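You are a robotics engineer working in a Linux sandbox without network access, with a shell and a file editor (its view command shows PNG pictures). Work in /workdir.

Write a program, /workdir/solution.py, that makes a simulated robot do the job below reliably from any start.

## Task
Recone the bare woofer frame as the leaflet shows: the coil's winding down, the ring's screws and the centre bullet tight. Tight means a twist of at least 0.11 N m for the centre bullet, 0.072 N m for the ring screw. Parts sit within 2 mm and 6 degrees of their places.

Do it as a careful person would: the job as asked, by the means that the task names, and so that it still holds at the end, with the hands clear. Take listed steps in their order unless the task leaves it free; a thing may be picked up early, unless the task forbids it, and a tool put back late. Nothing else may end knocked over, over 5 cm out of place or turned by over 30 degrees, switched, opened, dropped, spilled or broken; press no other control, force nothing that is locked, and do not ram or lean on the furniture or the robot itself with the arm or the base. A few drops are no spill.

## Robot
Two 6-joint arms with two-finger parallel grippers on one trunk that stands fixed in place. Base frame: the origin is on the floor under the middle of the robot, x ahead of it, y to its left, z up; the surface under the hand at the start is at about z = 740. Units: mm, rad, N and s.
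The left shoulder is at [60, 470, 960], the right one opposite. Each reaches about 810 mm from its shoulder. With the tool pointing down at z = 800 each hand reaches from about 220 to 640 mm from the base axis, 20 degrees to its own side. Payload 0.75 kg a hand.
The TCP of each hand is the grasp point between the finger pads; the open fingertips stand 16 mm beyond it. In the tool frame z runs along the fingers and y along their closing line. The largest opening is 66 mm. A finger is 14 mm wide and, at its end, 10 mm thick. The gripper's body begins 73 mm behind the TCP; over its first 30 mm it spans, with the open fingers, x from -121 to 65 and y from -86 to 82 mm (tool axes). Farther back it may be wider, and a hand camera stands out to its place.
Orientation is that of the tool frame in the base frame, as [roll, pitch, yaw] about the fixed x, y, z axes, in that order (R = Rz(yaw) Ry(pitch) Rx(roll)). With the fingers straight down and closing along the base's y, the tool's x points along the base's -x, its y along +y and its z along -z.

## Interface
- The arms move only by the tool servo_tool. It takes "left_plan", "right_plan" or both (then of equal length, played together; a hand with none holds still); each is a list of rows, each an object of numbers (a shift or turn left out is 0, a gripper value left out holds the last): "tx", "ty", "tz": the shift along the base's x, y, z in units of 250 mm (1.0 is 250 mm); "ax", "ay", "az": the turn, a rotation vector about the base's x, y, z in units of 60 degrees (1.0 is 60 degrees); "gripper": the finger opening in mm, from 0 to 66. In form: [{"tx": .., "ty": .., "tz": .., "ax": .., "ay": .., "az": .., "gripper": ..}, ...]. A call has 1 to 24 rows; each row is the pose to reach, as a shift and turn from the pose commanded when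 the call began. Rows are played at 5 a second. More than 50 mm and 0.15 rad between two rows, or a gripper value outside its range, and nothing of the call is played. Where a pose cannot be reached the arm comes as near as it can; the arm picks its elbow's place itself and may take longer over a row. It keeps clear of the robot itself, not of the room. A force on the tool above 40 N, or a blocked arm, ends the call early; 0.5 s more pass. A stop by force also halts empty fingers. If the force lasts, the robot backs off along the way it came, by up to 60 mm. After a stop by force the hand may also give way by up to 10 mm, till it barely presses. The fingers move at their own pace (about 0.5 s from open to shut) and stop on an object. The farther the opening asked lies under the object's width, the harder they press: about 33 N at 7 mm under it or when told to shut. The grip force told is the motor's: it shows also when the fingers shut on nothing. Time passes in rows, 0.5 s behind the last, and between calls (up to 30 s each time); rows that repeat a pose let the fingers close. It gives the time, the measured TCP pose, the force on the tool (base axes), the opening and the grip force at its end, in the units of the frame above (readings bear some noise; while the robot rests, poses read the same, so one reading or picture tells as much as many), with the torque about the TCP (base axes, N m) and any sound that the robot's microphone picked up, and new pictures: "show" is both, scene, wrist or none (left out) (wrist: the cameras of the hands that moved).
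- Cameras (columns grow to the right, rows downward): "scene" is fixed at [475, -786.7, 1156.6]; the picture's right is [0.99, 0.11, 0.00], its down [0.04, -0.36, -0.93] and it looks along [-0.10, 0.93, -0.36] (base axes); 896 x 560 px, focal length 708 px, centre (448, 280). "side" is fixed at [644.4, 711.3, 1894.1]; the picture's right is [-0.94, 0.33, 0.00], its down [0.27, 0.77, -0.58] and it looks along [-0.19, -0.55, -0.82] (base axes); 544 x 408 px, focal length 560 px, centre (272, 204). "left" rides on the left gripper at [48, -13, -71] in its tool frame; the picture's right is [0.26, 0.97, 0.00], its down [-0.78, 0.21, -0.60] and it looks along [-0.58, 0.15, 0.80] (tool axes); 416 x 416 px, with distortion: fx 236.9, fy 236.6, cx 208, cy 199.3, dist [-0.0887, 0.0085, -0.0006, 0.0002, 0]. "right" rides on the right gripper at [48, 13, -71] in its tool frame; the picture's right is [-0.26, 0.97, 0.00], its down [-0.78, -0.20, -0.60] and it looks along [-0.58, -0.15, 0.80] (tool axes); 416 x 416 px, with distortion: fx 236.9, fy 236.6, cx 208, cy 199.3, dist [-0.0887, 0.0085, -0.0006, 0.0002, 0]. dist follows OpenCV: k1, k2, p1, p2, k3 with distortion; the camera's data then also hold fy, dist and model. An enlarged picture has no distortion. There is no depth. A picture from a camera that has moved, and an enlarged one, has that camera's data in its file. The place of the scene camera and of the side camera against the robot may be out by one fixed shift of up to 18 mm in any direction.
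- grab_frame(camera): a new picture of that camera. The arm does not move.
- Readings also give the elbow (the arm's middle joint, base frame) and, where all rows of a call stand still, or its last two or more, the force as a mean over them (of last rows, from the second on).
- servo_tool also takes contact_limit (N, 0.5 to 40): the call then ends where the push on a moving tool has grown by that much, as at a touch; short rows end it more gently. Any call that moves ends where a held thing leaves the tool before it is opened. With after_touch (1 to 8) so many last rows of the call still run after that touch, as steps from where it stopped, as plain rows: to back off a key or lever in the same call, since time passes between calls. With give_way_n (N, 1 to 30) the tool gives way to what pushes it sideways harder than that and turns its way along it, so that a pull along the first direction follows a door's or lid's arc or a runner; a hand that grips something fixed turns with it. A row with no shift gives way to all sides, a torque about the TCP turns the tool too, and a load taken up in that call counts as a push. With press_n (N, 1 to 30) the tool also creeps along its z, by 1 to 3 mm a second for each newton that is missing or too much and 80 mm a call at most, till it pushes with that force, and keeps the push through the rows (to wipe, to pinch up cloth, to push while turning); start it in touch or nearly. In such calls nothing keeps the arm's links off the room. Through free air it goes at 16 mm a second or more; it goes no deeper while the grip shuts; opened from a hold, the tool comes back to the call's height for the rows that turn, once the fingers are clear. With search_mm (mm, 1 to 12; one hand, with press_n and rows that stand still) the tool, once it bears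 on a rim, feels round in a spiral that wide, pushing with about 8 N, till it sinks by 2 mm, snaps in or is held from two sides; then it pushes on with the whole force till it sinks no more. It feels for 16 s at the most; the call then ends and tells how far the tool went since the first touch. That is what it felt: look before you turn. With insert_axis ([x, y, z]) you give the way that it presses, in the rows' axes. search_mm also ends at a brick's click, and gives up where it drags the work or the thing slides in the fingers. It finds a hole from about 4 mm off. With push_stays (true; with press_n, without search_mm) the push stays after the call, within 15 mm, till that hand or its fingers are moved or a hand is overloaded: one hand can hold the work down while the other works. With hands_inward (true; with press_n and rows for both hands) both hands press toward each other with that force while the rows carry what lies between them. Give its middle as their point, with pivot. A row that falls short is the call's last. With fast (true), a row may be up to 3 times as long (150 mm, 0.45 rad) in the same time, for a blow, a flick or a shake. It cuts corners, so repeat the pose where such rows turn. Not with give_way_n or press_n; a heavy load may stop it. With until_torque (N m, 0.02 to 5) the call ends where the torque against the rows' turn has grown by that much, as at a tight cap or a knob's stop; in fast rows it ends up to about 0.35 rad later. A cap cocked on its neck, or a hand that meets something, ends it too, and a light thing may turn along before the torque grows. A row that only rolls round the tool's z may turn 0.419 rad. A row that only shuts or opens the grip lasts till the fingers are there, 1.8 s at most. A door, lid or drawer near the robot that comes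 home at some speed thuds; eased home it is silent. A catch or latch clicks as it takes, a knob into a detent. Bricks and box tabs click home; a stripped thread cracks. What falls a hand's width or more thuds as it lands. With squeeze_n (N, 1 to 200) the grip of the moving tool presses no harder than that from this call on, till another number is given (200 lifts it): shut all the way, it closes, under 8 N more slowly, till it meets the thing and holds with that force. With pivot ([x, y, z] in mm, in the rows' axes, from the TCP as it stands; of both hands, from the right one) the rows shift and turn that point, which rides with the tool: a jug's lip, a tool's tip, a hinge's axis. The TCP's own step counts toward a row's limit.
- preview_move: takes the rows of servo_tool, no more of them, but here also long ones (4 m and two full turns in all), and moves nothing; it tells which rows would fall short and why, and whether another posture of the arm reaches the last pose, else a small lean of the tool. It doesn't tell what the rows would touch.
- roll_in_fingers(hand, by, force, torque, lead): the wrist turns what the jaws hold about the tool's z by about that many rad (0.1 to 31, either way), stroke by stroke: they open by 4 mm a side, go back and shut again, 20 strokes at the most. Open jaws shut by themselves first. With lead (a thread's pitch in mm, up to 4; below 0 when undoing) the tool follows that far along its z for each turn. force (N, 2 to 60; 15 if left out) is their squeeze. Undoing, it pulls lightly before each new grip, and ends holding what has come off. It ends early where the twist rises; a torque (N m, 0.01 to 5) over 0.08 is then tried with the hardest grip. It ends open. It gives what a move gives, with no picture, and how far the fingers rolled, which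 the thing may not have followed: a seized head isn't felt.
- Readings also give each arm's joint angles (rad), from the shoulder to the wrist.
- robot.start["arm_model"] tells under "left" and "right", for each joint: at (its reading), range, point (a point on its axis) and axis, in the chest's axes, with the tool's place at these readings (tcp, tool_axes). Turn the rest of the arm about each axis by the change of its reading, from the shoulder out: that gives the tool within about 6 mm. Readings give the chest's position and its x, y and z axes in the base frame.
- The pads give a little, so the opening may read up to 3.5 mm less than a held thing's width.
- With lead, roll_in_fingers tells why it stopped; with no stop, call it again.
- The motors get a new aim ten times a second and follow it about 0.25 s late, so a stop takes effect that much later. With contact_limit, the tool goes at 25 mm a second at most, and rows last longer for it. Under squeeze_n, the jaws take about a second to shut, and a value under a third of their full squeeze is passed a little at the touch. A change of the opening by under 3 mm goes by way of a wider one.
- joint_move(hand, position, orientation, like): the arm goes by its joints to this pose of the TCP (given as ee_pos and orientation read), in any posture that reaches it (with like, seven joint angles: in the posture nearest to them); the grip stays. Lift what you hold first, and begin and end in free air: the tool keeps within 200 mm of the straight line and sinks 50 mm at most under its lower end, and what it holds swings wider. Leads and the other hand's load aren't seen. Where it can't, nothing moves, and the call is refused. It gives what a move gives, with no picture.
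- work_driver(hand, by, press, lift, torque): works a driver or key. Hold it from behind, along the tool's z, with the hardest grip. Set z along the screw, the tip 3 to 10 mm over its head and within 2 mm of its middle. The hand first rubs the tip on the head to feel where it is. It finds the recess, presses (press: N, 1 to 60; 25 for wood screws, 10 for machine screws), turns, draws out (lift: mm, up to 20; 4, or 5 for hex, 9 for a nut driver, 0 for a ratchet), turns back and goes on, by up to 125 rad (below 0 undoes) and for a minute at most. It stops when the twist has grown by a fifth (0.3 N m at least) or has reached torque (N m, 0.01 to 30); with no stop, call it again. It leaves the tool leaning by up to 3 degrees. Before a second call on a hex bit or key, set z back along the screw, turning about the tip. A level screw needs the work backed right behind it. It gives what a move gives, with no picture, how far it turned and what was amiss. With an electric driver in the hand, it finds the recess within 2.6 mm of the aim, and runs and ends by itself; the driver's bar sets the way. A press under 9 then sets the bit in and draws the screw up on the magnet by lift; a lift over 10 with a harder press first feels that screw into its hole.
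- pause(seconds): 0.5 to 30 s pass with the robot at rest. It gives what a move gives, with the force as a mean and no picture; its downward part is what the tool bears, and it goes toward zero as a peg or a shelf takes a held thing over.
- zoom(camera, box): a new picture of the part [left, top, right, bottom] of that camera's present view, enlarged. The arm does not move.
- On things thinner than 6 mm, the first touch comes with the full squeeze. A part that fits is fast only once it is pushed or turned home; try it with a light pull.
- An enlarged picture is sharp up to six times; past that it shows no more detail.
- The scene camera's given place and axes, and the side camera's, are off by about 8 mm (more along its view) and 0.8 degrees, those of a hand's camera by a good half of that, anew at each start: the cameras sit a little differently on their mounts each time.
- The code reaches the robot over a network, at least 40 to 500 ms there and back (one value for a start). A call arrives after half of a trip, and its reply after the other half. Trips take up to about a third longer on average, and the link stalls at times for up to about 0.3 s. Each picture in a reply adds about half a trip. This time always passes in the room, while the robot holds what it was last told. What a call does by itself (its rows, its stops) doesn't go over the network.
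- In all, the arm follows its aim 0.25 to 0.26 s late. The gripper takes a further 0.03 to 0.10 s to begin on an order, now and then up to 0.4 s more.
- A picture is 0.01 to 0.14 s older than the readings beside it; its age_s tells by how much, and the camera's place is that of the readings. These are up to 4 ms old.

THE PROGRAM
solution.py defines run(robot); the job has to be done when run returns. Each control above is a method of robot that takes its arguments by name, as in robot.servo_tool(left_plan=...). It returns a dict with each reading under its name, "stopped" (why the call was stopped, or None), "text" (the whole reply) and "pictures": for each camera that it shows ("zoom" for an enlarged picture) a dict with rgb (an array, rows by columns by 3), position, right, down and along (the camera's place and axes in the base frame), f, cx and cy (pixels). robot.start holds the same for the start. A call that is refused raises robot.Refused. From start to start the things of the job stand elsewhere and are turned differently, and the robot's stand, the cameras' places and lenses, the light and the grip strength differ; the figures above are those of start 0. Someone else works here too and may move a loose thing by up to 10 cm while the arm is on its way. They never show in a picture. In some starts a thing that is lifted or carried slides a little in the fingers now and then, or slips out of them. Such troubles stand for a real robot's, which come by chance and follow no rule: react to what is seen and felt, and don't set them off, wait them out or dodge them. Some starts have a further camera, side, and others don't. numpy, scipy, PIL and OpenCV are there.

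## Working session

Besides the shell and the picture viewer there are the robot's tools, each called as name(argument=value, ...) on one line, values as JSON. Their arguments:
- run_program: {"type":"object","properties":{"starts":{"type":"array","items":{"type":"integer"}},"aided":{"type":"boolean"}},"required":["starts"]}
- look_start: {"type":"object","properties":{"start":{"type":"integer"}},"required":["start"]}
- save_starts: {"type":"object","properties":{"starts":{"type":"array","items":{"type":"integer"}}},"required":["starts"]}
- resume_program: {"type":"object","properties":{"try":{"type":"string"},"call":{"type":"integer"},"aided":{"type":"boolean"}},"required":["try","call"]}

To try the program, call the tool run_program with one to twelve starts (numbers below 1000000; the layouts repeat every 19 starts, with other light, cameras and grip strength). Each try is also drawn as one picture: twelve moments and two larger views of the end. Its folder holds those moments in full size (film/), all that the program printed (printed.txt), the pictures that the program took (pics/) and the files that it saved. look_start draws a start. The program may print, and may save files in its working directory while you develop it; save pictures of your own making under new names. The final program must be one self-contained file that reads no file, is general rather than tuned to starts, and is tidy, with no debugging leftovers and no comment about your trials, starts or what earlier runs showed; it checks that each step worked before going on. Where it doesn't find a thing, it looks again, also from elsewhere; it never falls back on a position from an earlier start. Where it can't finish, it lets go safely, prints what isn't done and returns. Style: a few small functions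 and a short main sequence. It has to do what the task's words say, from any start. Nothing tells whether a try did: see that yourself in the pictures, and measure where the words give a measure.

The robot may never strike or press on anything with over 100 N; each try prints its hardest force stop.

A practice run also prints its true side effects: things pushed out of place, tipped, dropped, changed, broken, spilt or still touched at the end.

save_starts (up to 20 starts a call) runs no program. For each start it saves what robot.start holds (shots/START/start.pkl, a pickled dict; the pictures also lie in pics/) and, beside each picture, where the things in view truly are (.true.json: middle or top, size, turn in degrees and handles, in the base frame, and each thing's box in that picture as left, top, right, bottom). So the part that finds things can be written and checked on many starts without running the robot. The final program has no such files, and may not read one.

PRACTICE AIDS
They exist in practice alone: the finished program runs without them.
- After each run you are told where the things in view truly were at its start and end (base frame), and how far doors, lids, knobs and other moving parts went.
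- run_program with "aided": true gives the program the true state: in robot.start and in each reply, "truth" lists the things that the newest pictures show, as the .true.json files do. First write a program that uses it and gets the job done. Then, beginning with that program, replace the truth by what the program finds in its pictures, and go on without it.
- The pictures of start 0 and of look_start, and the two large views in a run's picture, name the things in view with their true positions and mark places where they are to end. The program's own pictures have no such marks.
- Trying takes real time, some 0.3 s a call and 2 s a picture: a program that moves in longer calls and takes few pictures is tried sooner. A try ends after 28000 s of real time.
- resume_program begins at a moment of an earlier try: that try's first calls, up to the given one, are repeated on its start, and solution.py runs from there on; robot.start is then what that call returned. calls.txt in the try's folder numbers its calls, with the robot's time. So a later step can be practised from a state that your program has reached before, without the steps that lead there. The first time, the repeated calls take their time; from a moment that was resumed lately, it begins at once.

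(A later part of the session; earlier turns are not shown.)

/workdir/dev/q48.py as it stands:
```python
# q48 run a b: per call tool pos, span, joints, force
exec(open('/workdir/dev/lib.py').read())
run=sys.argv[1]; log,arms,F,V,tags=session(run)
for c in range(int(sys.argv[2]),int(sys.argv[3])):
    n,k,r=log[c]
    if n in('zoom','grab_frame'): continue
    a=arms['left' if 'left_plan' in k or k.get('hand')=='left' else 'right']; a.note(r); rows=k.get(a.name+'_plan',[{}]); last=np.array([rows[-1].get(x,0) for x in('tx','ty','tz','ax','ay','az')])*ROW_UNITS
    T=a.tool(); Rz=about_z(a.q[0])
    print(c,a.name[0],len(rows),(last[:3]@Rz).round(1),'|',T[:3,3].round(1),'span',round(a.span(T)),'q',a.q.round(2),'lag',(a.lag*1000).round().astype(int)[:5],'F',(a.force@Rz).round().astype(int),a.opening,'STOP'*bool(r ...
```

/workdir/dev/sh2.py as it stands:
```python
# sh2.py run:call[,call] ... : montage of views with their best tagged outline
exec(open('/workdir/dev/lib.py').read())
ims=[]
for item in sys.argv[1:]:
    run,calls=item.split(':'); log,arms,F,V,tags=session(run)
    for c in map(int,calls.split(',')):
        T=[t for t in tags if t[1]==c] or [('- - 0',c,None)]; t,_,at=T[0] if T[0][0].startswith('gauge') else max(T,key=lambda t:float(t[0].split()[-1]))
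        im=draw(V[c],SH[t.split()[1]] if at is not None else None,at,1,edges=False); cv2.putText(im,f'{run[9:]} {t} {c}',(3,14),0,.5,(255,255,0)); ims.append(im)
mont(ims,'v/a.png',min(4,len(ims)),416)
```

```bash
cd /workdir; f(){ sed -n $2,$3p runs/033_start$1/out.txt | grep -v "watch_woofer/s" | awk '/fit gauge_grip|fit recog/{k=$4 $5; if(k==p)next; p=k} {print}' | cut -c1-160; }; grep -n "^> plan" runs/033_start79/out.txt | head -12 | tail -7; f 79 385 476; echo ======; sed -n 985,996p runs/033_start76/out.txt | cut -c1-200; export OMP_NUM_THREADS=1 OPENBLAS_NUM_THREADS=1; python3 dev/sh2.py 033_start76:510; python3 dev/q48.py 033_start76 1110 1118 | cut -c1-200
```

```text
293:> plan 355 t 527.0 w 891 cpu 75
305:> plan 399 t 614.1 w 1039 cpu 94
366:> plan 447 t 684.2 w 1163 cpu 104
426:> plan 490 t 731.5 w 1258 cpu 111
473:> plan 535 t 804.8 w 1363 cpu 118
485:> plan 577 t 883.8 w 1454 cpu 128
884:> plan 1043 t 1579.4 w 3014 cpu 142
  fit gauge_grip screw [461] [1.1  0.2  0.31] [ 0.2 -2.2  1. ] 0.82 at [508.7  78.6 780.9] true [504.0, 86.0, 781.0] y118 t1
> insert 462 t 703.9 w 1193 cpu 107 left
  fit watch_woofer frame [465, 466] [ 0.42 -0.01  0.  ] [0.  0.  0.3] 0.53 at [397.9 -37.9 779. ] true [395.0, -33.0, 776.0] y96 t0
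  fit gauge_grip screw [467] [ 0.03  0.22 -0.35] [ 0.  0. -0.] 0.97 at [356.  -90.2 857.3] true [354.0, -86.0, 857.0] y150 t0
  fit gauge_grip screw [467] [0. 0. 0.] [0. 0. 0.] 0.0 at [355.9 -90.4 851.7] true [354.0, -86.0, 857.0] y150 t0
  fit gauge_grip screw [467] [-0.46 -0.14 -0.63] [-0.7  1.2 -0.6] 0.74 at [355.9 -90.3 857.1] true [354.0, -86.0, 857.0] y150 t0
  fit gauge_grip screw [467] [ 0.23  0.83 -0.19] [ 1.2 -0.6  0.5] 0.73 at [355.8 -89.9 857.5] true [354.0, -86.0, 857.0] y150 t0
  fit gauge_grip screw [469] [-0.14 -0.29  0.12] [-0.  -0.2  0.1] 0.98 at [356.4 -91.3 845.4] true [354.0, -87.0, 845.0] y151 t0
  fit gauge_grip screw [469] [ 0.99 -1.47  1.24] [ 1.7  1.3 -0.1] 0.89 at [357.8 -92.8 843.5] true [354.0, -87.0, 845.0] y151 t0
  fit gauge_grip screw [469] [0. 0. 0.] [0. 0. 0.] 0.0 at [356.6 -91.  839.3] true [354.0, -87.0, 845.0] y151 t0
  fit gauge_grip screw [469] [-0.65 -0.83 -0.13] [-1.3  1.2 -0.8] 0.85 at [356.4 -91.5 845.2] true [354.0, -87.0, 845.0] y151 t0
  fit gauge_grip screw [469] [ 0.69 -0.17 -0.18] [ 1.3 -1.4  0.9] 0.76 at [356.8 -91.6 845.1] true [354.0, -87.0, 845.0] y151 t0
  fit aim_screw hole [470] [ 0.15 -0.14 -0.94] [0. 0. 0.] 0.93 at [355.5 -91.  812.1]
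      c 471 4.5 [ 0.4  0.3 19. ] 0.6 [ 2. -4.  6.] 17
      c 472 4.7 [ 0.2  0.6 11.2] 0.5 [-2.  5.  4.] 16
      c 473 3.7 [-0.7 -0.7  7.4] 0.1 [-4.  6.  4.] 17
      c 474 3.7 [-0.8 -0.7  5.7] 0.2 [-2.  4.  4.] 19
      c 475 2.8 [-0.6 -1.1  3.3] 0.2 [-1. -1.  5.] 17
      c 476 3.3 [ 0.1 -0.5 -0.1] 0.2 [ 2. -4.  6.] 21
    approach insert -0.16
      c 477 2.6 [-0.8  0.7  6.5] 0.1 [-1. -0.  5.] 18
      c 478 2.4 [-1.2  1.4  1.6] 0.3 [-7. 10.  4.] 19
      c 479 2.3 [-0.9  1.8 -0.3] 0.4 [-6. 11.  5.] 24
      c 480 2.7 [ 0.1  0.7 -0.6] 0.3 [-12.  23.   6.] 32
      c 481 2.4 [ 0.1 -0.2 -0.3] 0.2 [-7. 14.  7.] 33
    approach insert -0.32
  fit gauge_grip screw [482] [ 0.44 -0.14  0.37] [-0.2 -0.1 -0. ] 0.91 at [356.  -91.4 813. ] true [354.0, -87.0, 813.0] y148 t0
  fit gauge_grip screw [482] [0. 0. 0.] [0. 0. 0.] 0.0 at [355.6 -91.3 806.7] true [354.0, -87.0, 813.0] y148 t0
  fit gauge_grip screw [482] [ 0.15 -0.31  0.34] [-1.3  1.9 -1. ] 0.97 at [356.3 -91.3 813. ] true [354.0, -87.0, 813.0] y148 t0
> sighted 486 t 731.5 w 1251 cpu 111 left screw
  fit watch_woofer frame [486, 487] [ 0.11 -0.27  0.  ] [0.  0.  1.2] 0.64 at [398.2 -38.3 779. ] true [395.0, -34.0, 776.0] y98 t0
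  fit sighted screw [488, 489] [-0.85  0.25 -0.13] [0.3 0.9 0. ] 0.85 at [356.  -92.  812.9] true [354.0, -88.0, 813.0] y148 t0
< sighted screw [356.  -92.  812.9] t1
> plan 490 t 731.5 w 1258 cpu 111
< plan right screw [ 435.5 -301.6  743.4] t80 tilt 50 span 408 place 0
> pick 490 t 731.5 w 1260 cpu 112 right screw [ 435.5 -301.6  743.4] t80
  fit pick screw [497] [-0.07  0.02  0.  ] [-0. -0. -0.] 0.83 at [ 435.4 -301.6  743.4] true [436.0, -297.0, 743.0] y68 t80
  fit pick screw [499] [-0.27 -0.16  0.  ] [-0.   0.  -0.1] 0.84 at [ 435.1 -301.7  743.4] true [436.0, -297.0, 743.0] y68 t80
      c 500 4.2 [-6.3  7.  13.6] 0.2 [-1.  1.  5.] 14
      c 501 4.1 [-5.6  5.1  9.5] 0.2 [-5. -3.  5.] 13
      c 502 4.0 [-3.9  2.7  6.4] 0.2 [-5. -3.  6.] 14
      c 503 3.9 [-3.2  0.6  3.3] 0.4 [-8. -7.  6.] 13
      c 504 4.0 [-1.8 -0.8  1.3] 0.5 [-13.  -7.  10.] 26
      c 505 1.3 [-0.8 -0.5  1.4] 0.3 [-8. -1. 12.] 31
      c 506 1.2 [-0.4 -0.4  1.4] 0.3 [-18.  -8.  16.] 43
    approach pick 1.18
    grip 507 8.3 18.0
    grip 508 8.3 18.6
  fit gauge_grip screw [510] [0. 0. 0.] [0. 0. 0.] 0.0 at [ 436.8 -299.5  775. ] true [440.0, -298.0, 776.0] y1 t91
> insert 511 t 763.4 w 1295 cpu 114 right
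  fit watch_woofer frame [514, 515] [-0.62  0.17  0.  ] [0.  0.  0.9] 0.63 at [397.6 -38.1 779. ] true [395.0, -34.0, 776.0] y98 t0
  fit gauge_grip screw [516] [0. 0. 0.] [0. 0. 0.] 0.0 at [452.9 -79.6 857.1] true [452.0, -76.0, 853.0] y80 t14
  fit gauge_grip screw [518] [0. 0. 0.] [0. 0. 0.] 0.0 at [453.1 -79.  847.5] true [452.0, -75.0, 844.0] y80 t14
< TROUBLE insert the screw has swung in the fingers
> set_down 519 t 775.0 w 1322 cpu 117 right screw [ 290. -290.  749.] t0
      c 524 3.8 [-1.2 -1.4 21.7] 0.2 [ -8. -10.   6.] 13
      c 525 3.8 [-0.6 -0.8 18.9] 0.2 [ -8. -10.   7.] 16
      c 526 4.0 [ 0.2 -0.1 14.7] 0.3 [ -7. -10.   7.] 14
      c 527 3.9 [ 0.4  0.4 10.1] 0.1 [ -8. -10.   7.] 13
      c 528 3.7 [1.2 0.2 6.2] 0.1 [ -8. -10.   8.] 15
      c 529 3.6 [1.3 0.4 3.4] 0.3 [-3. -6.  6.] 12
      c 530 2.2 [1.3 0.4 3.2] 0.4 [-4. -6. 11.] 32
      c 531 2.1 [2.  0.3 2.9] 0.5 [-2. -6. 15.] 41
    approach set_down 2.88
> plan 535 t 804.8 w 1363 cpu 118
< plan right screw [ 290. -290.  749.] t0 tilt 0 span 294 place 0
> pick 535 t 804.8 w 1364 cpu 119 right screw [ 290. -290.  749.] t0
  fit pick screw [538] [0. 0. 0.] [0. 0. 0.] 0.0 at [ 290. -290.  749.] true [296.0, -287.0, 743.0] y-119 t80
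======
      c 1106 4.6 [-12.4  16.2  15.9] 2.3 [-21. -16.  10.] 32
      c 1107 4.2 [-11.6  16.3  14.4] 2.0 [-5.  4.  9.] 35
      c 1108 4.8 [-11.3  16.1  12. ] 1.8 [-7.  2. 10.] 39
      c 1109 4.6 [-10.6  15.9   9.7] 1.5 [-12.  -2.  11.] 42
      c 1110 4.2 [-10.4  15.9   7.5] 2.0 [-10.   3.   9.] 35
      c 1111 5.0 [-10.3  15.9   7.6] 1.9 [-4. 13.  9.] 42
    approach pick 19.77
< TROUBLE pick the hand was held up over the bullet
    !! 1114 ['stopped in row 3 (right hand): the force on the tool passed its limit at 40 N (the readings are from after the stop); the commanded pose is now the me']
> gather 1115 t 1676.6 w 3227 cpu 167 bullet
> examine 1133 t 1711.4 w 3265 cpu 168 bullet [ 608. -182.  740.]
  fit recognise/s bullet [1139] [-0.31  0.51  0.13] [ 0.9  0.6 -0. ] 0.36 at [ 594.7 -189.7  777.4] true [605.0, -185.0, 777.0] y-32 t0
1110 r 2 [-2.1 -3.9 -1.6] | [ 587.2 -163.7  804.9] span 584 q [ 0.81  1.2   0.74 -1.08  1.37  1.91] lag [-23  35   9   6   0] F [-5 10  9] 35.8 
1111 r 2 [-2.2 -5.1 -1.1] | [ 587.3 -163.8  805. ] span 584 q [ 0.81  1.2   0.74 -1.07  1.37  1.91] lag [-26  42  16   4  -4] F [ 7 12  9] 35.8 
1112 r 3 [ 8.9  8.7 17.8] | [ 587.7 -163.6  805.9] span 585 q [ 0.8   1.2   0.72 -1.05  1.38  1.9 ] lag [-19  11  -4   3   3] F [-20   8   4] 36.2 
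1113 r 2 [0. 0. 0.] | [ 590.2 -160.5  806.8] span 587 q [ 0.8   1.21  0.71 -1.04  1.37  1.9 ] lag [-9  4 -4  0  5] F [-17   3   2] 45.6 
1114 r 7 [ 3.8 49.4 55.4] | [ 586.6 -158.3  807.9] span 585 q [ 0.81  1.2   0.72 -1.05  1.37  1.9 ] lag [-5  8 -4 -1 -4] F [-15   3   4] 49.8 STOP
1115 r 3 [-2.3  3.2 37.4] | [ 584.2 -161.1  824.8] span 581 q [ 0.81  1.14  0.78 -1.05  1.38  1.9 ] lag [  0 -37   2  -3  -4] F [ 33   1 -10] 45.2 
1116 r 24 [ 22.7 180.9 143.3] | [441.7 -52.9 976.9] span 552 q [ 1.08  0.67  1.05 -0.82  1.39 -0.45] lag [  1 -30   4   3   4] F [23 -1 -1] 45.2 
1117 r 17 [-22.1 120.9  81. ] | [ 320.6  -35.8 1064.3] span 526 q [ 1.27  0.35  1.24 -0.66  1.39 -2.03] lag [  1 -30   5   2   4] F [20 -1  2] 45.2 
```

View /workdir/v/a.png

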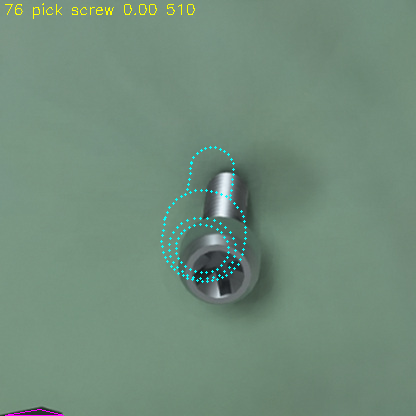

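```bash
cd /workdir; export OMP_NUM_THREADS=1 OPENBLAS_NUM_THREADS=1; f(){ sed -n $2,$3p runs/033_start$1/out.txt | grep -v "watch_woofer" | awk '/fit gauge_grip|fit recog/{k=$4 $5; if(k==p)next; p=k} /^ +c /{last=$0; next} /approach/{print last} {print}' | cut -c1-160; }; grep -n "^> plan" runs/033_start90/out.txt | head -12 | tail -7; awk 'NR<624 && /^> plan/{n=NR} END{print n}' runs/033_start90/out.txt > /tmp/n; f 90 $(cat /tmp/n) 650; python3 dev/sh2.py 033_start79:499,510,516,518
```

```text
214:> plan 289 t 452.1 w 710 cpu 69
260:> plan 374 t 661.4 w 1055 cpu 130
327:> plan 452 t 785.8 w 1257 cpu 153
388:> plan 500 t 853.4 w 1366 cpu 162
449:> plan 545 t 901.7 w 1457 cpu 170
636:> plan 683 t 1048.6 w 1770 cpu 182
1076:> plan 1212 t 1822.7 w 3950 cpu 198
> plan 545 t 901.7 w 1457 cpu 170
< plan right screw [ 316.5 -193.8  743.6] t81 tilt 50 span 357 place 0
> pick 545 t 901.7 w 1458 cpu 170 right screw [ 316.5 -193.8  743.6] t81
  fit pick screw [553] [-0.03 -0.61  0.  ] [ 0. -0. -1.] 0.78 at [ 316.5 -194.2  743.6] true [312.0, -191.0, 743.0] y-107 t80
  fit pick screw [555] [-0.68  0.15  0.  ] [ 0.   0.  -0.1] 0.83 at [ 315.8 -194.1  743.6] true [312.0, -191.0, 743.0] y-107 t80
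      c 560 3.1 [-0.4  0.1  0.6] 0.2 [-6. -9.  6.] 13
    approach pick 0.69
    grip 561 8.0 19.6
    grip 562 8.0 19.3
  fit gauge_grip screw [564] [ 0.45 -0.74  0.62] [1.1 0.1 0.6] 0.72 at [ 316.9 -194.   774.8] true [313.0, -190.0, 775.0] y-109 t80
  fit gauge_grip screw [564] [0. 0. 0.] [0. 0. 0.] 0.0 at [ 316.5 -193.2  768.1] true [313.0, -190.0, 775.0] y-109 t80
  fit gauge_grip screw [564] [ 0.34 -0.55  0.46] [1.1 1.  0.3] 0.74 at [ 316.9 -193.6  774.8] true [313.0, -190.0, 775.0] y-109 t80
> insert 565 t 933.0 w 1490 cpu 172 right
  fit gauge_grip screw [570] [0.54 1.13 1.26] [ 0.5 -1.5 -1.7] 0.76 at [415.4 -64.4 860.2] true [411.0, -61.0, 860.0] y-166 t7
  fit gauge_grip screw [570] [0.39 1.73 3.13] [ 0.9 -0.9 -1. ] 0.69 at [415.3 -63.9 859.1] true [411.0, -61.0, 860.0] y-166 t7
  fit gauge_grip screw [570] [-0.01  2.28  2.78] [-1.4  0.2  0.1] 0.61 at [415.1 -63.  855.7] true [411.0, -61.0, 860.0] y-166 t7
  fit gauge_grip screw [570] [0. 0. 0.] [0. 0. 0.] 0.0 at [415.  -65.5 849.9] true [411.0, -61.0, 860.0] y-166 t7
  fit gauge_grip screw [570] [0.59 1.03 1.17] [-0.  -0.9 -1. ] 0.81 at [415.7 -64.4 860.1] true [411.0, -61.0, 860.0] y-166 t7
  fit gauge_grip screw [570] [0.18 0.85 1.02] [-0.6 -1.1 -1.4] 0.8 at [414.8 -64.6 860. ] true [411.0, -61.0, 860.0] y-166 t7
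  fit gauge_grip screw [572] [ 0.8  -0.38 -0.02] [ 0.2 -1.2 -1.5] 0.82 at [414.7 -64.  849. ] true [410.0, -60.0, 849.0] y-164 t6
  fit gauge_grip screw [572] [0.72 0.36 2.04] [ 1.3 -1.  -1.1] 0.7 at [414.7 -63.4 848.1] true [410.0, -60.0, 849.0] y-164 t6
  fit gauge_grip screw [572] [0.43 0.87 1.14] [-1.8 -0.3 -0.5] 0.63 at [414.5 -62.5 844.2] true [410.0, -60.0, 849.0] y-164 t6
  fit gauge_grip screw [572] [0.56 1.72 2.07] [-1.8 -0.3 -0.4] 0.64 at [414.6 -61.6 842.1] true [410.0, -60.0, 849.0] y-164 t6
  fit gauge_grip screw [572] [ 0.7  -0.35 -0.03] [ 0.2 -0.2 -0.2] 0.81 at [415. -64. 849.] true [410.0, -60.0, 849.0] y-164 t6
  fit aim_screw hole [573] [-0.22 -0.91  0.33] [0. 0. 0.] 0.9 at [415.2 -66.3 813.3]
      c 578 4.9 [-0.3 -0.7 -1.2] 0.5 [-11.  -6.   5.] 18
    approach insert -1.16
      c 582 2.6 [2.  1.9 5.3] 0.9 [-1. -2.  9.] 28
    approach insert 5.1
  fit gauge_grip screw [587] [-0.06 -0.05  0.08] [-0.6 -1.3 -1.5] 0.81 at [415.8 -66.4 851.3] true [411.0, -62.0, 851.0] y-163 t3
  fit gauge_grip screw [587] [-0.03  0.46  2.19] [-0.2 -1.5 -1.7] 0.76 at [415.8 -65.9 850.4] true [411.0, -62.0, 851.0] y-163 t3
  fit gauge_grip screw [587] [-0.2   1.08  3.11] [-0.8 -1.2 -1.3] 0.78 at [415.7 -65.2 848.4] true [411.0, -62.0, 851.0] y-163 t3
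  fit gauge_grip screw [587] [-0.43  1.85  2.71] [-2.4 -0.9 -1. ] 0.71 at [415.5 -64.2 845. ] true [411.0, -62.0, 851.0] y-163 t3
  fit gauge_grip screw [587] [-0.01 -0.13  0.05] [-1.  -0.6 -0.7] 0.89 at [416.1 -66.3 851.3] true [411.0, -62.0, 851.0] y-163 t3
  fit gauge_grip screw [587] [-0.26 -0.06  0.16] [-0.4 -1.4 -1.6] 0.75 at [415.4 -66.5 851.4] true [411.0, -62.0, 851.0] y-163 t3
  fit gauge_grip screw [589] [0.66 0.13 0.18] [-0.2 -1.2 -1.3] 0.81 at [414.5 -64.1 842.2] true [410.0, -60.0, 842.0] y-160 t2
  fit gauge_grip screw [589] [0.54 0.59 2.27] [ 0.  -1.  -1.2] 0.77 at [414.4 -63.6 841.3] true [410.0, -60.0, 842.0] y-160 t2
  fit gauge_grip screw [589] [0.09 1.32 3.62] [0.2 0.  0. ] 0.83 at [414.1 -63.  839.7] true [410.0, -60.0, 842.0] y-160 t2
  fit gauge_grip screw [589] [0.51 2.39 2.62] [-2.  -1.4 -1.5] 0.72 at [414.3 -61.5 835.7] true [410.0, -60.0, 842.0] y-160 t2
  fit gauge_grip screw [589] [0.41 0.08 0.2 ] [-0.5  0.4  0.5] 0.88 at [414.7 -64.  842.3] true [410.0, -60.0, 842.0] y-160 t2
  fit gauge_grip screw [589] [ 0.55 -0.08  0.35] [-0.5 -1.5 -1.7] 0.75 at [414.1 -64.3 842.4] true [410.0, -60.0, 842.0] y-160 t2
  fit aim_screw hole [590] [-0.   -0.26  0.25] [0. 0. 0.] 0.8 at [416.6 -65.  813.3]
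      c 595 1.5 [-0.3 -0.3 -0.7] 0.3 [-10.  -5.   5.] 18
    approach insert -0.68
      c 599 2.8 [1.  1.1 5.2] 0.4 [-10.  -7.   9.] 29
    approach insert 5.17
  fit gauge_grip screw [604] [0.18 0.11 0.26] [ 0.3 -1.3 -1.5] 0.86 at [417.7 -65.6 851.6] true [413.0, -62.0, 851.0] y-159 t1
  fit gauge_grip screw [604] [0.09 0.47 2.3 ] [ 0.1 -1.3 -1.6] 0.86 at [417.6 -65.2 850.6] true [413.0, -62.0, 851.0] y-159 t1
  fit gauge_grip screw [604] [-0.11  1.23  3.04] [-0.3 -1.4 -1.6] 0.94 at [417.4 -64.3 848.4] true [413.0, -62.0, 851.0] y-159 t1
  fit gauge_grip screw [604] [-0.38  2.25  3.02] [-0.8 -1.5 -1.6] 0.83 at [417.1 -63.2 845.3] true [413.0, -62.0, 851.0] y-159 t1
  fit gauge_grip screw [604] [-0.42  0.    0.25] [-0.2  1.4  1.7] 0.87 at [417.7 -65.6 851.6] true [413.0, -62.0, 851.0] y-159 t1
  fit gauge_grip screw [604] [-0.38  0.28  0.15] [ 0.9 -0.3 -0.4] 0.83 at [417.1 -65.5 851.5] true [413.0, -62.0, 851.0] y-159 t1
  fit gauge_grip screw [606] [ 0.18 -0.16 -0.2 ] [ 0.  -0.1 -0.1] 0.86 at [416.  -63.9 842.1] true [411.0, -60.0, 842.0] y-158 t1
  fit gauge_grip screw [606] [0.06 0.17 1.83] [-0.2 -0.2 -0.1] 0.88 at [415.9 -63.6 841.1] true [411.0, -60.0, 842.0] y-158 t1
  fit gauge_grip screw [606] [-0.19  0.94  2.47] [-0.6 -0.3 -0.3] 0.93 at [415.6 -62.7 838.8] true [411.0, -60.0, 842.0] y-158 t1
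  fit gauge_grip screw [606] [-0.54  1.9   2.59] [-0.9 -0.5 -0.4] 0.79 at [415.2 -61.7 835.9] true [411.0, -60.0, 842.0] y-158 t1
  fit gauge_grip screw [606] [-0.01 -0.22 -0.23] [-0.4  1.3  1.5] 0.79 at [416.3 -63.9 842.1] true [411.0, -60.0, 842.0] y-158 t1
  fit gauge_grip screw [606] [ 0.13 -0.15 -0.22] [ 0.2 -0.7 -0.8] 0.76 at [415.7 -64.  842.1] true [411.0, -60.0, 842.0] y-158 t1
  fit aim_screw hole [607] [-0.16 -0.53  0.47] [0. 0. 0.] 0.97 at [416.3 -65.4 813.5]
      c 614 0.9 [-1.  -1.1 -4.2] 0.2 [-11.  -6.   5.] 17
    approach insert -4.13
      c 616 2.7 [0.4 0.7 5.3] 0.3 [-11.  -6.   8.] 28
    approach insert 5.24
  fit gauge_grip screw [621] [0.16 0.08 0.32] [-0.  -0.1 -0.1] 0.88 at [416.4 -66.2 848.9] true [411.0, -62.0, 849.0] y-157 t1
  fit gauge_grip screw [621] [0.02 0.46 2.17] [-0.3 -0.1 -0.1] 0.87 at [416.2 -65.8 847.8] true [411.0, -62.0, 849.0] y-157 t1
  fit gauge_grip screw [621] [-0.26  1.26  2.68] [-0.7 -0.3 -0.2] 0.84 at [415.9 -64.9 845.3] true [411.0, -62.0, 849.0] y-157 t1
  fit gauge_grip screw [621] [-0.58  2.24  2.71] [-1.1 -0.5 -0.4] 0.74 at [415.5 -63.9 842.3] true [411.0, -62.0, 849.0] y-157 t1
  fit gauge_grip screw [621] [-0.01  0.07  0.31] [-0.2  1.3  1.5] 0.8 at [416.6 -66.2 848.9] true [411.0, -62.0, 849.0] y-157 t1
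  fit gauge_grip screw [621] [0.29 0.05 0.32] [-0.  -1.2 -1.4] 0.76 at [416.1 -66.3 848.9] true [411.0, -62.0, 849.0] y-157 t1
  fit gauge_grip screw [623] [-0.01 -0.18 -0.24] [0. 0. 0.] 0.86 at [415.6 -64.5 844.6] true [411.0, -61.0, 844.0] y-157 t0
  fit gauge_grip screw [623] [-0.12  0.17  1.74] [-0.2 -0.1 -0. ] 0.86 at [415.5 -64.2 843.6] true [411.0, -61.0, 844.0] y-157 t0
  fit gauge_grip screw [623] [-0.38  0.87  2.58] [-0.6 -0.1 -0.1] 0.94 at [415.3 -63.4 841.4] true [411.0, -61.0, 844.0] y-157 t0
  fit gauge_grip screw [623] [-0.71  1.82  2.69] [-1.  -0.4 -0.2] 0.8 at [414.9 -62.4 838.5] true [411.0, -61.0, 844.0] y-157 t0
  fit gauge_grip screw [623] [-0.26 -0.14 -0.22] [0.  1.6 1.9] 0.77 at [415.9 -64.5 844.6] true [411.0, -61.0, 844.0] y-157 t0
  fit gauge_grip screw [623] [ 0.22 -0.14 -0.17] [ 0.4 -1.4 -1.7] 0.75 at [415.4 -64.6 844.7] true [411.0, -61.0, 844.0] y-157 t0
  fit aim_screw hole [624] [-0.44 -0.54  0.26] [0. 0. 0.] 0.73 at [416.3 -65.3 813.3]
      c 629 2.9 [-2.1 -0.6 -0.7] 0.6 [-6. -3.  6.] 20
    approach insert -0.66
      c 633 2.7 [1.  1.1 5. ] 0.5 [-9. -6. 11.] 37
    approach insert 4.93
  fit gauge_grip screw [638] [-0.16  0.13  0.5 ] [-0. -0. -0.] 0.88 at [414.9 -65.9 848.9] true [410.0, -62.0, 849.0] y-157 t1
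  fit gauge_grip screw [638] [-0.33  0.54  2.22] [-0.3 -0.1 -0. ] 0.88 at [414.7 -65.5 847.6] true [410.0, -62.0, 849.0] y-157 t1
  fit gauge_grip screw [638] [-0.61  1.31  2.85] [-0.7 -0.3 -0.2] 0.85 at [414.4 -64.6 845.2] true [410.0, -62.0, 849.0] y-157 t1
  fit gauge_grip screw [638] [-0.88  2.3   2.95] [-1.1 -0.5 -0.4] 0.73 at [414.1 -63.6 842.3] true [410.0, -62.0, 849.0] y-157 t1
  fit gauge_grip screw [638] [-0.32  0.09  0.48] [-0.3  1.2  1.5] 0.76 at [415.2 -65.9 848.9] true [410.0, -62.0, 849.0] y-157 t1
  fit gauge_grip screw [638] [-0.02  0.15  0.46] [ 0.1 -1.3 -1.5] 0.77 at [414.7 -66.  848.9] true [410.0, -62.0, 849.0] y-157 t1
  fit gauge_grip screw [640] [ 0.2   0.06 -0.12] [-0. -0. -0.] 0.88 at [417.7 -63.7 843.5] true [413.0, -60.0, 843.0] y-158 t0
  fit gauge_grip screw [640] [0.08 0.41 1.9 ] [-0.2 -0.1 -0.1] 0.86 at [417.5 -63.3 842.6] true [413.0, -60.0, 843.0] y-158 t0
  fit gauge_grip screw [640] [-0.14  1.09  2.86] [-0.6 -0.2 -0.1] 0.93 at [417.3 -62.6 840.5] true [413.0, -60.0, 843.0] y-158 t0
  fit gauge_grip screw [640] [-0.5   2.11  2.81] [-0.9 -0.4 -0.3] 0.84 at [416.9 -61.5 837.5] true [413.0, -60.0, 843.0] y-158 t0
  fit gauge_grip screw [640] [-0.11 -0.01 -0.14] [-0.5  1.7  2.1] 0.76 at [417.8 -63.7 843.5] true [413.0, -60.0, 843.0] y-158 t0
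  fit gauge_grip screw [640] [ 0.25 -0.02 -0.19] [-0.3 -1.  -1.1] 0.79 at [417.4 -63.8 843.5] true [413.0, -60.0, 843.0] y-158 t0
  fit aim_screw hole [641] [-0.18 -0.31  0.31] [0. 0. 0.] 0.9 at [416.3 -64.5 813.3]
      c 647 2.1 [ 0.2  0.8 -0.4] 0.2 [-6. -4.  6.] 21
    approach insert -0.47
      c 649 2.4 [0.9 1.8 9.1] 0.7 [-0. -2.  8.] 26
    approach insert 9.01
  fit gauge_grip screw [654] [-0.67 -0.81 -0.35] [-2.8  0.5  1.1] 0.83 at [412.2 -66.  848.7] true [407.0, -62.0, 849.0] y-156 t3
  fit gauge_grip screw [654] [-0.73 -0.3   1.4 ] [-2.8  0.1  0.6] 0.86 at [412.  -65.5 847.4] true [407.0, -62.0, 849.0] y-156 t3
  fit gauge_grip screw [654] [-1.03  0.65  2.49] [-2.1  0.1  0.5] 0.88 at [411.7 -64.6 845.5] true [407.0, -62.0, 849.0] y-156 t3
  fit gauge_grip screw [654] [-1.38  1.36  2.3 ] [-3.5 -0.4  0.2] 0.79 at [411.3 -63.7 842.3] true [407.0, -62.0, 849.0] y-156 t3
  fit gauge_grip screw [654] [-0.19 -0.12 -0.37] [-0.7 -0.2 -0.1] 0.71 at [412.7 -65.6 848.7] true [407.0, -62.0, 849.0] y-156 t3
  fit gauge_grip screw [654] [-0.09 -0.62 -0.37] [-2.1 -2.2 -2.2] 0.85 at [412.1 -66.  848.7] true [407.0, -62.0, 849.0] y-156 t3
  fit gauge_grip screw [656] [ 0.07  0.11 -0.06] [0.  0.1 0.1] 0.87 at [416.9 -65.2 842.1] true [412.0, -61.0, 842.0] y-158 t0
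  fit gauge_grip screw [656] [-0.02  0.5   1.93] [-0.2 -0.1 -0.1] 0.9 at [416.8 -64.8 841.1] true [412.0, -61.0, 842.0] y-158 t0
  fit gauge_grip screw [656] [-0.23  1.21  3.05] [-0.7 -0.1 -0. ] 0.93 at [416.6 -64.  839.2] true [412.0, -61.0, 842.0] y-158 t0
  fit gauge_grip screw [656] [-0.52  2.22  3.39] [-1.1 -0.3 -0.2] 0.83 at [416.2 -62.9 836.6] true [412.0, -61.0, 842.0] y-158 t0
  fit gauge_grip screw [656] [-0.14  0.08 -0.06] [-0.3  1.5  1.9] 0.72 at [417.1 -65.2 842.1] true [412.0, -61.0, 842.0] y-158 t0
  fit gauge_grip screw [656] [0.15 0.22 0.  ] [ 0.6 -0.9 -1.2] 0.78 at [416.6 -65.3 842.2] true [412.0, -61.0, 842.0] y-158 t0
  fit aim_screw hole [657] [-0.11 -0.42  0.11] [0. 0. 0.] 0.73 at [416.3 -64.6 813.1]
      c 662 0.9 [ 0.3 -1.  -0.1] 0.4 [-4. -4.  6.] 17
    approach insert -0.12
      c 666 2.8 [0.7 1.3 5.5] 0.7 [-0. -3. 10.] 31
    approach insert 5.33
< TROUBLE insert the screw does not go down to its seat
> set_down 668 t 1026.8 w 1741 cpu 182 right screw [ 289.9 -290.1  743.7] t81
      c 679 0.8 [ 1.1  0.9 -0.4] 0.4 [1. 3. 8.] 24
    approach set_down -0.35
> plan 683 t 1048.6 w 1770 cpu 182
< plan right screw [ 289.9 -290.1  743.7] t81 tilt 60 span 375 place 0
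> pick 683 t 1048.6 w 1771 cpu 183 right screw [ 289.9 -290.1  743.7] t81
  fit pick screw [688] [0.4 0.4 0. ] [ 0.  -0.   0.6] 0.69 at [ 290.3 -289.6  743.7] true [287.0, -287.0, 743.0] y154 t80
  fit pick screw [690] [-0.25  0.    0.  ] [-0.  -0.   0.5] 0.81 at [ 289.9 -289.6  743.7] true [287.0, -287.0, 743.0] y154 t80
      c 696 2.8 [0.5 0.6 0.3] 0.3 [1. 1. 7.] 17
    approach pick 0.61
    grip 697 8.4 18.4
    grip 698 8.4 18.1
  fit gauge_grip screw [700] [-1.32 -0.26  0.75] [-0.1  1.1 -0.3] 0.67 at [ 291.9 -286.5  777.4] true [289.0, -284.0, 777.0] y152 t84
```

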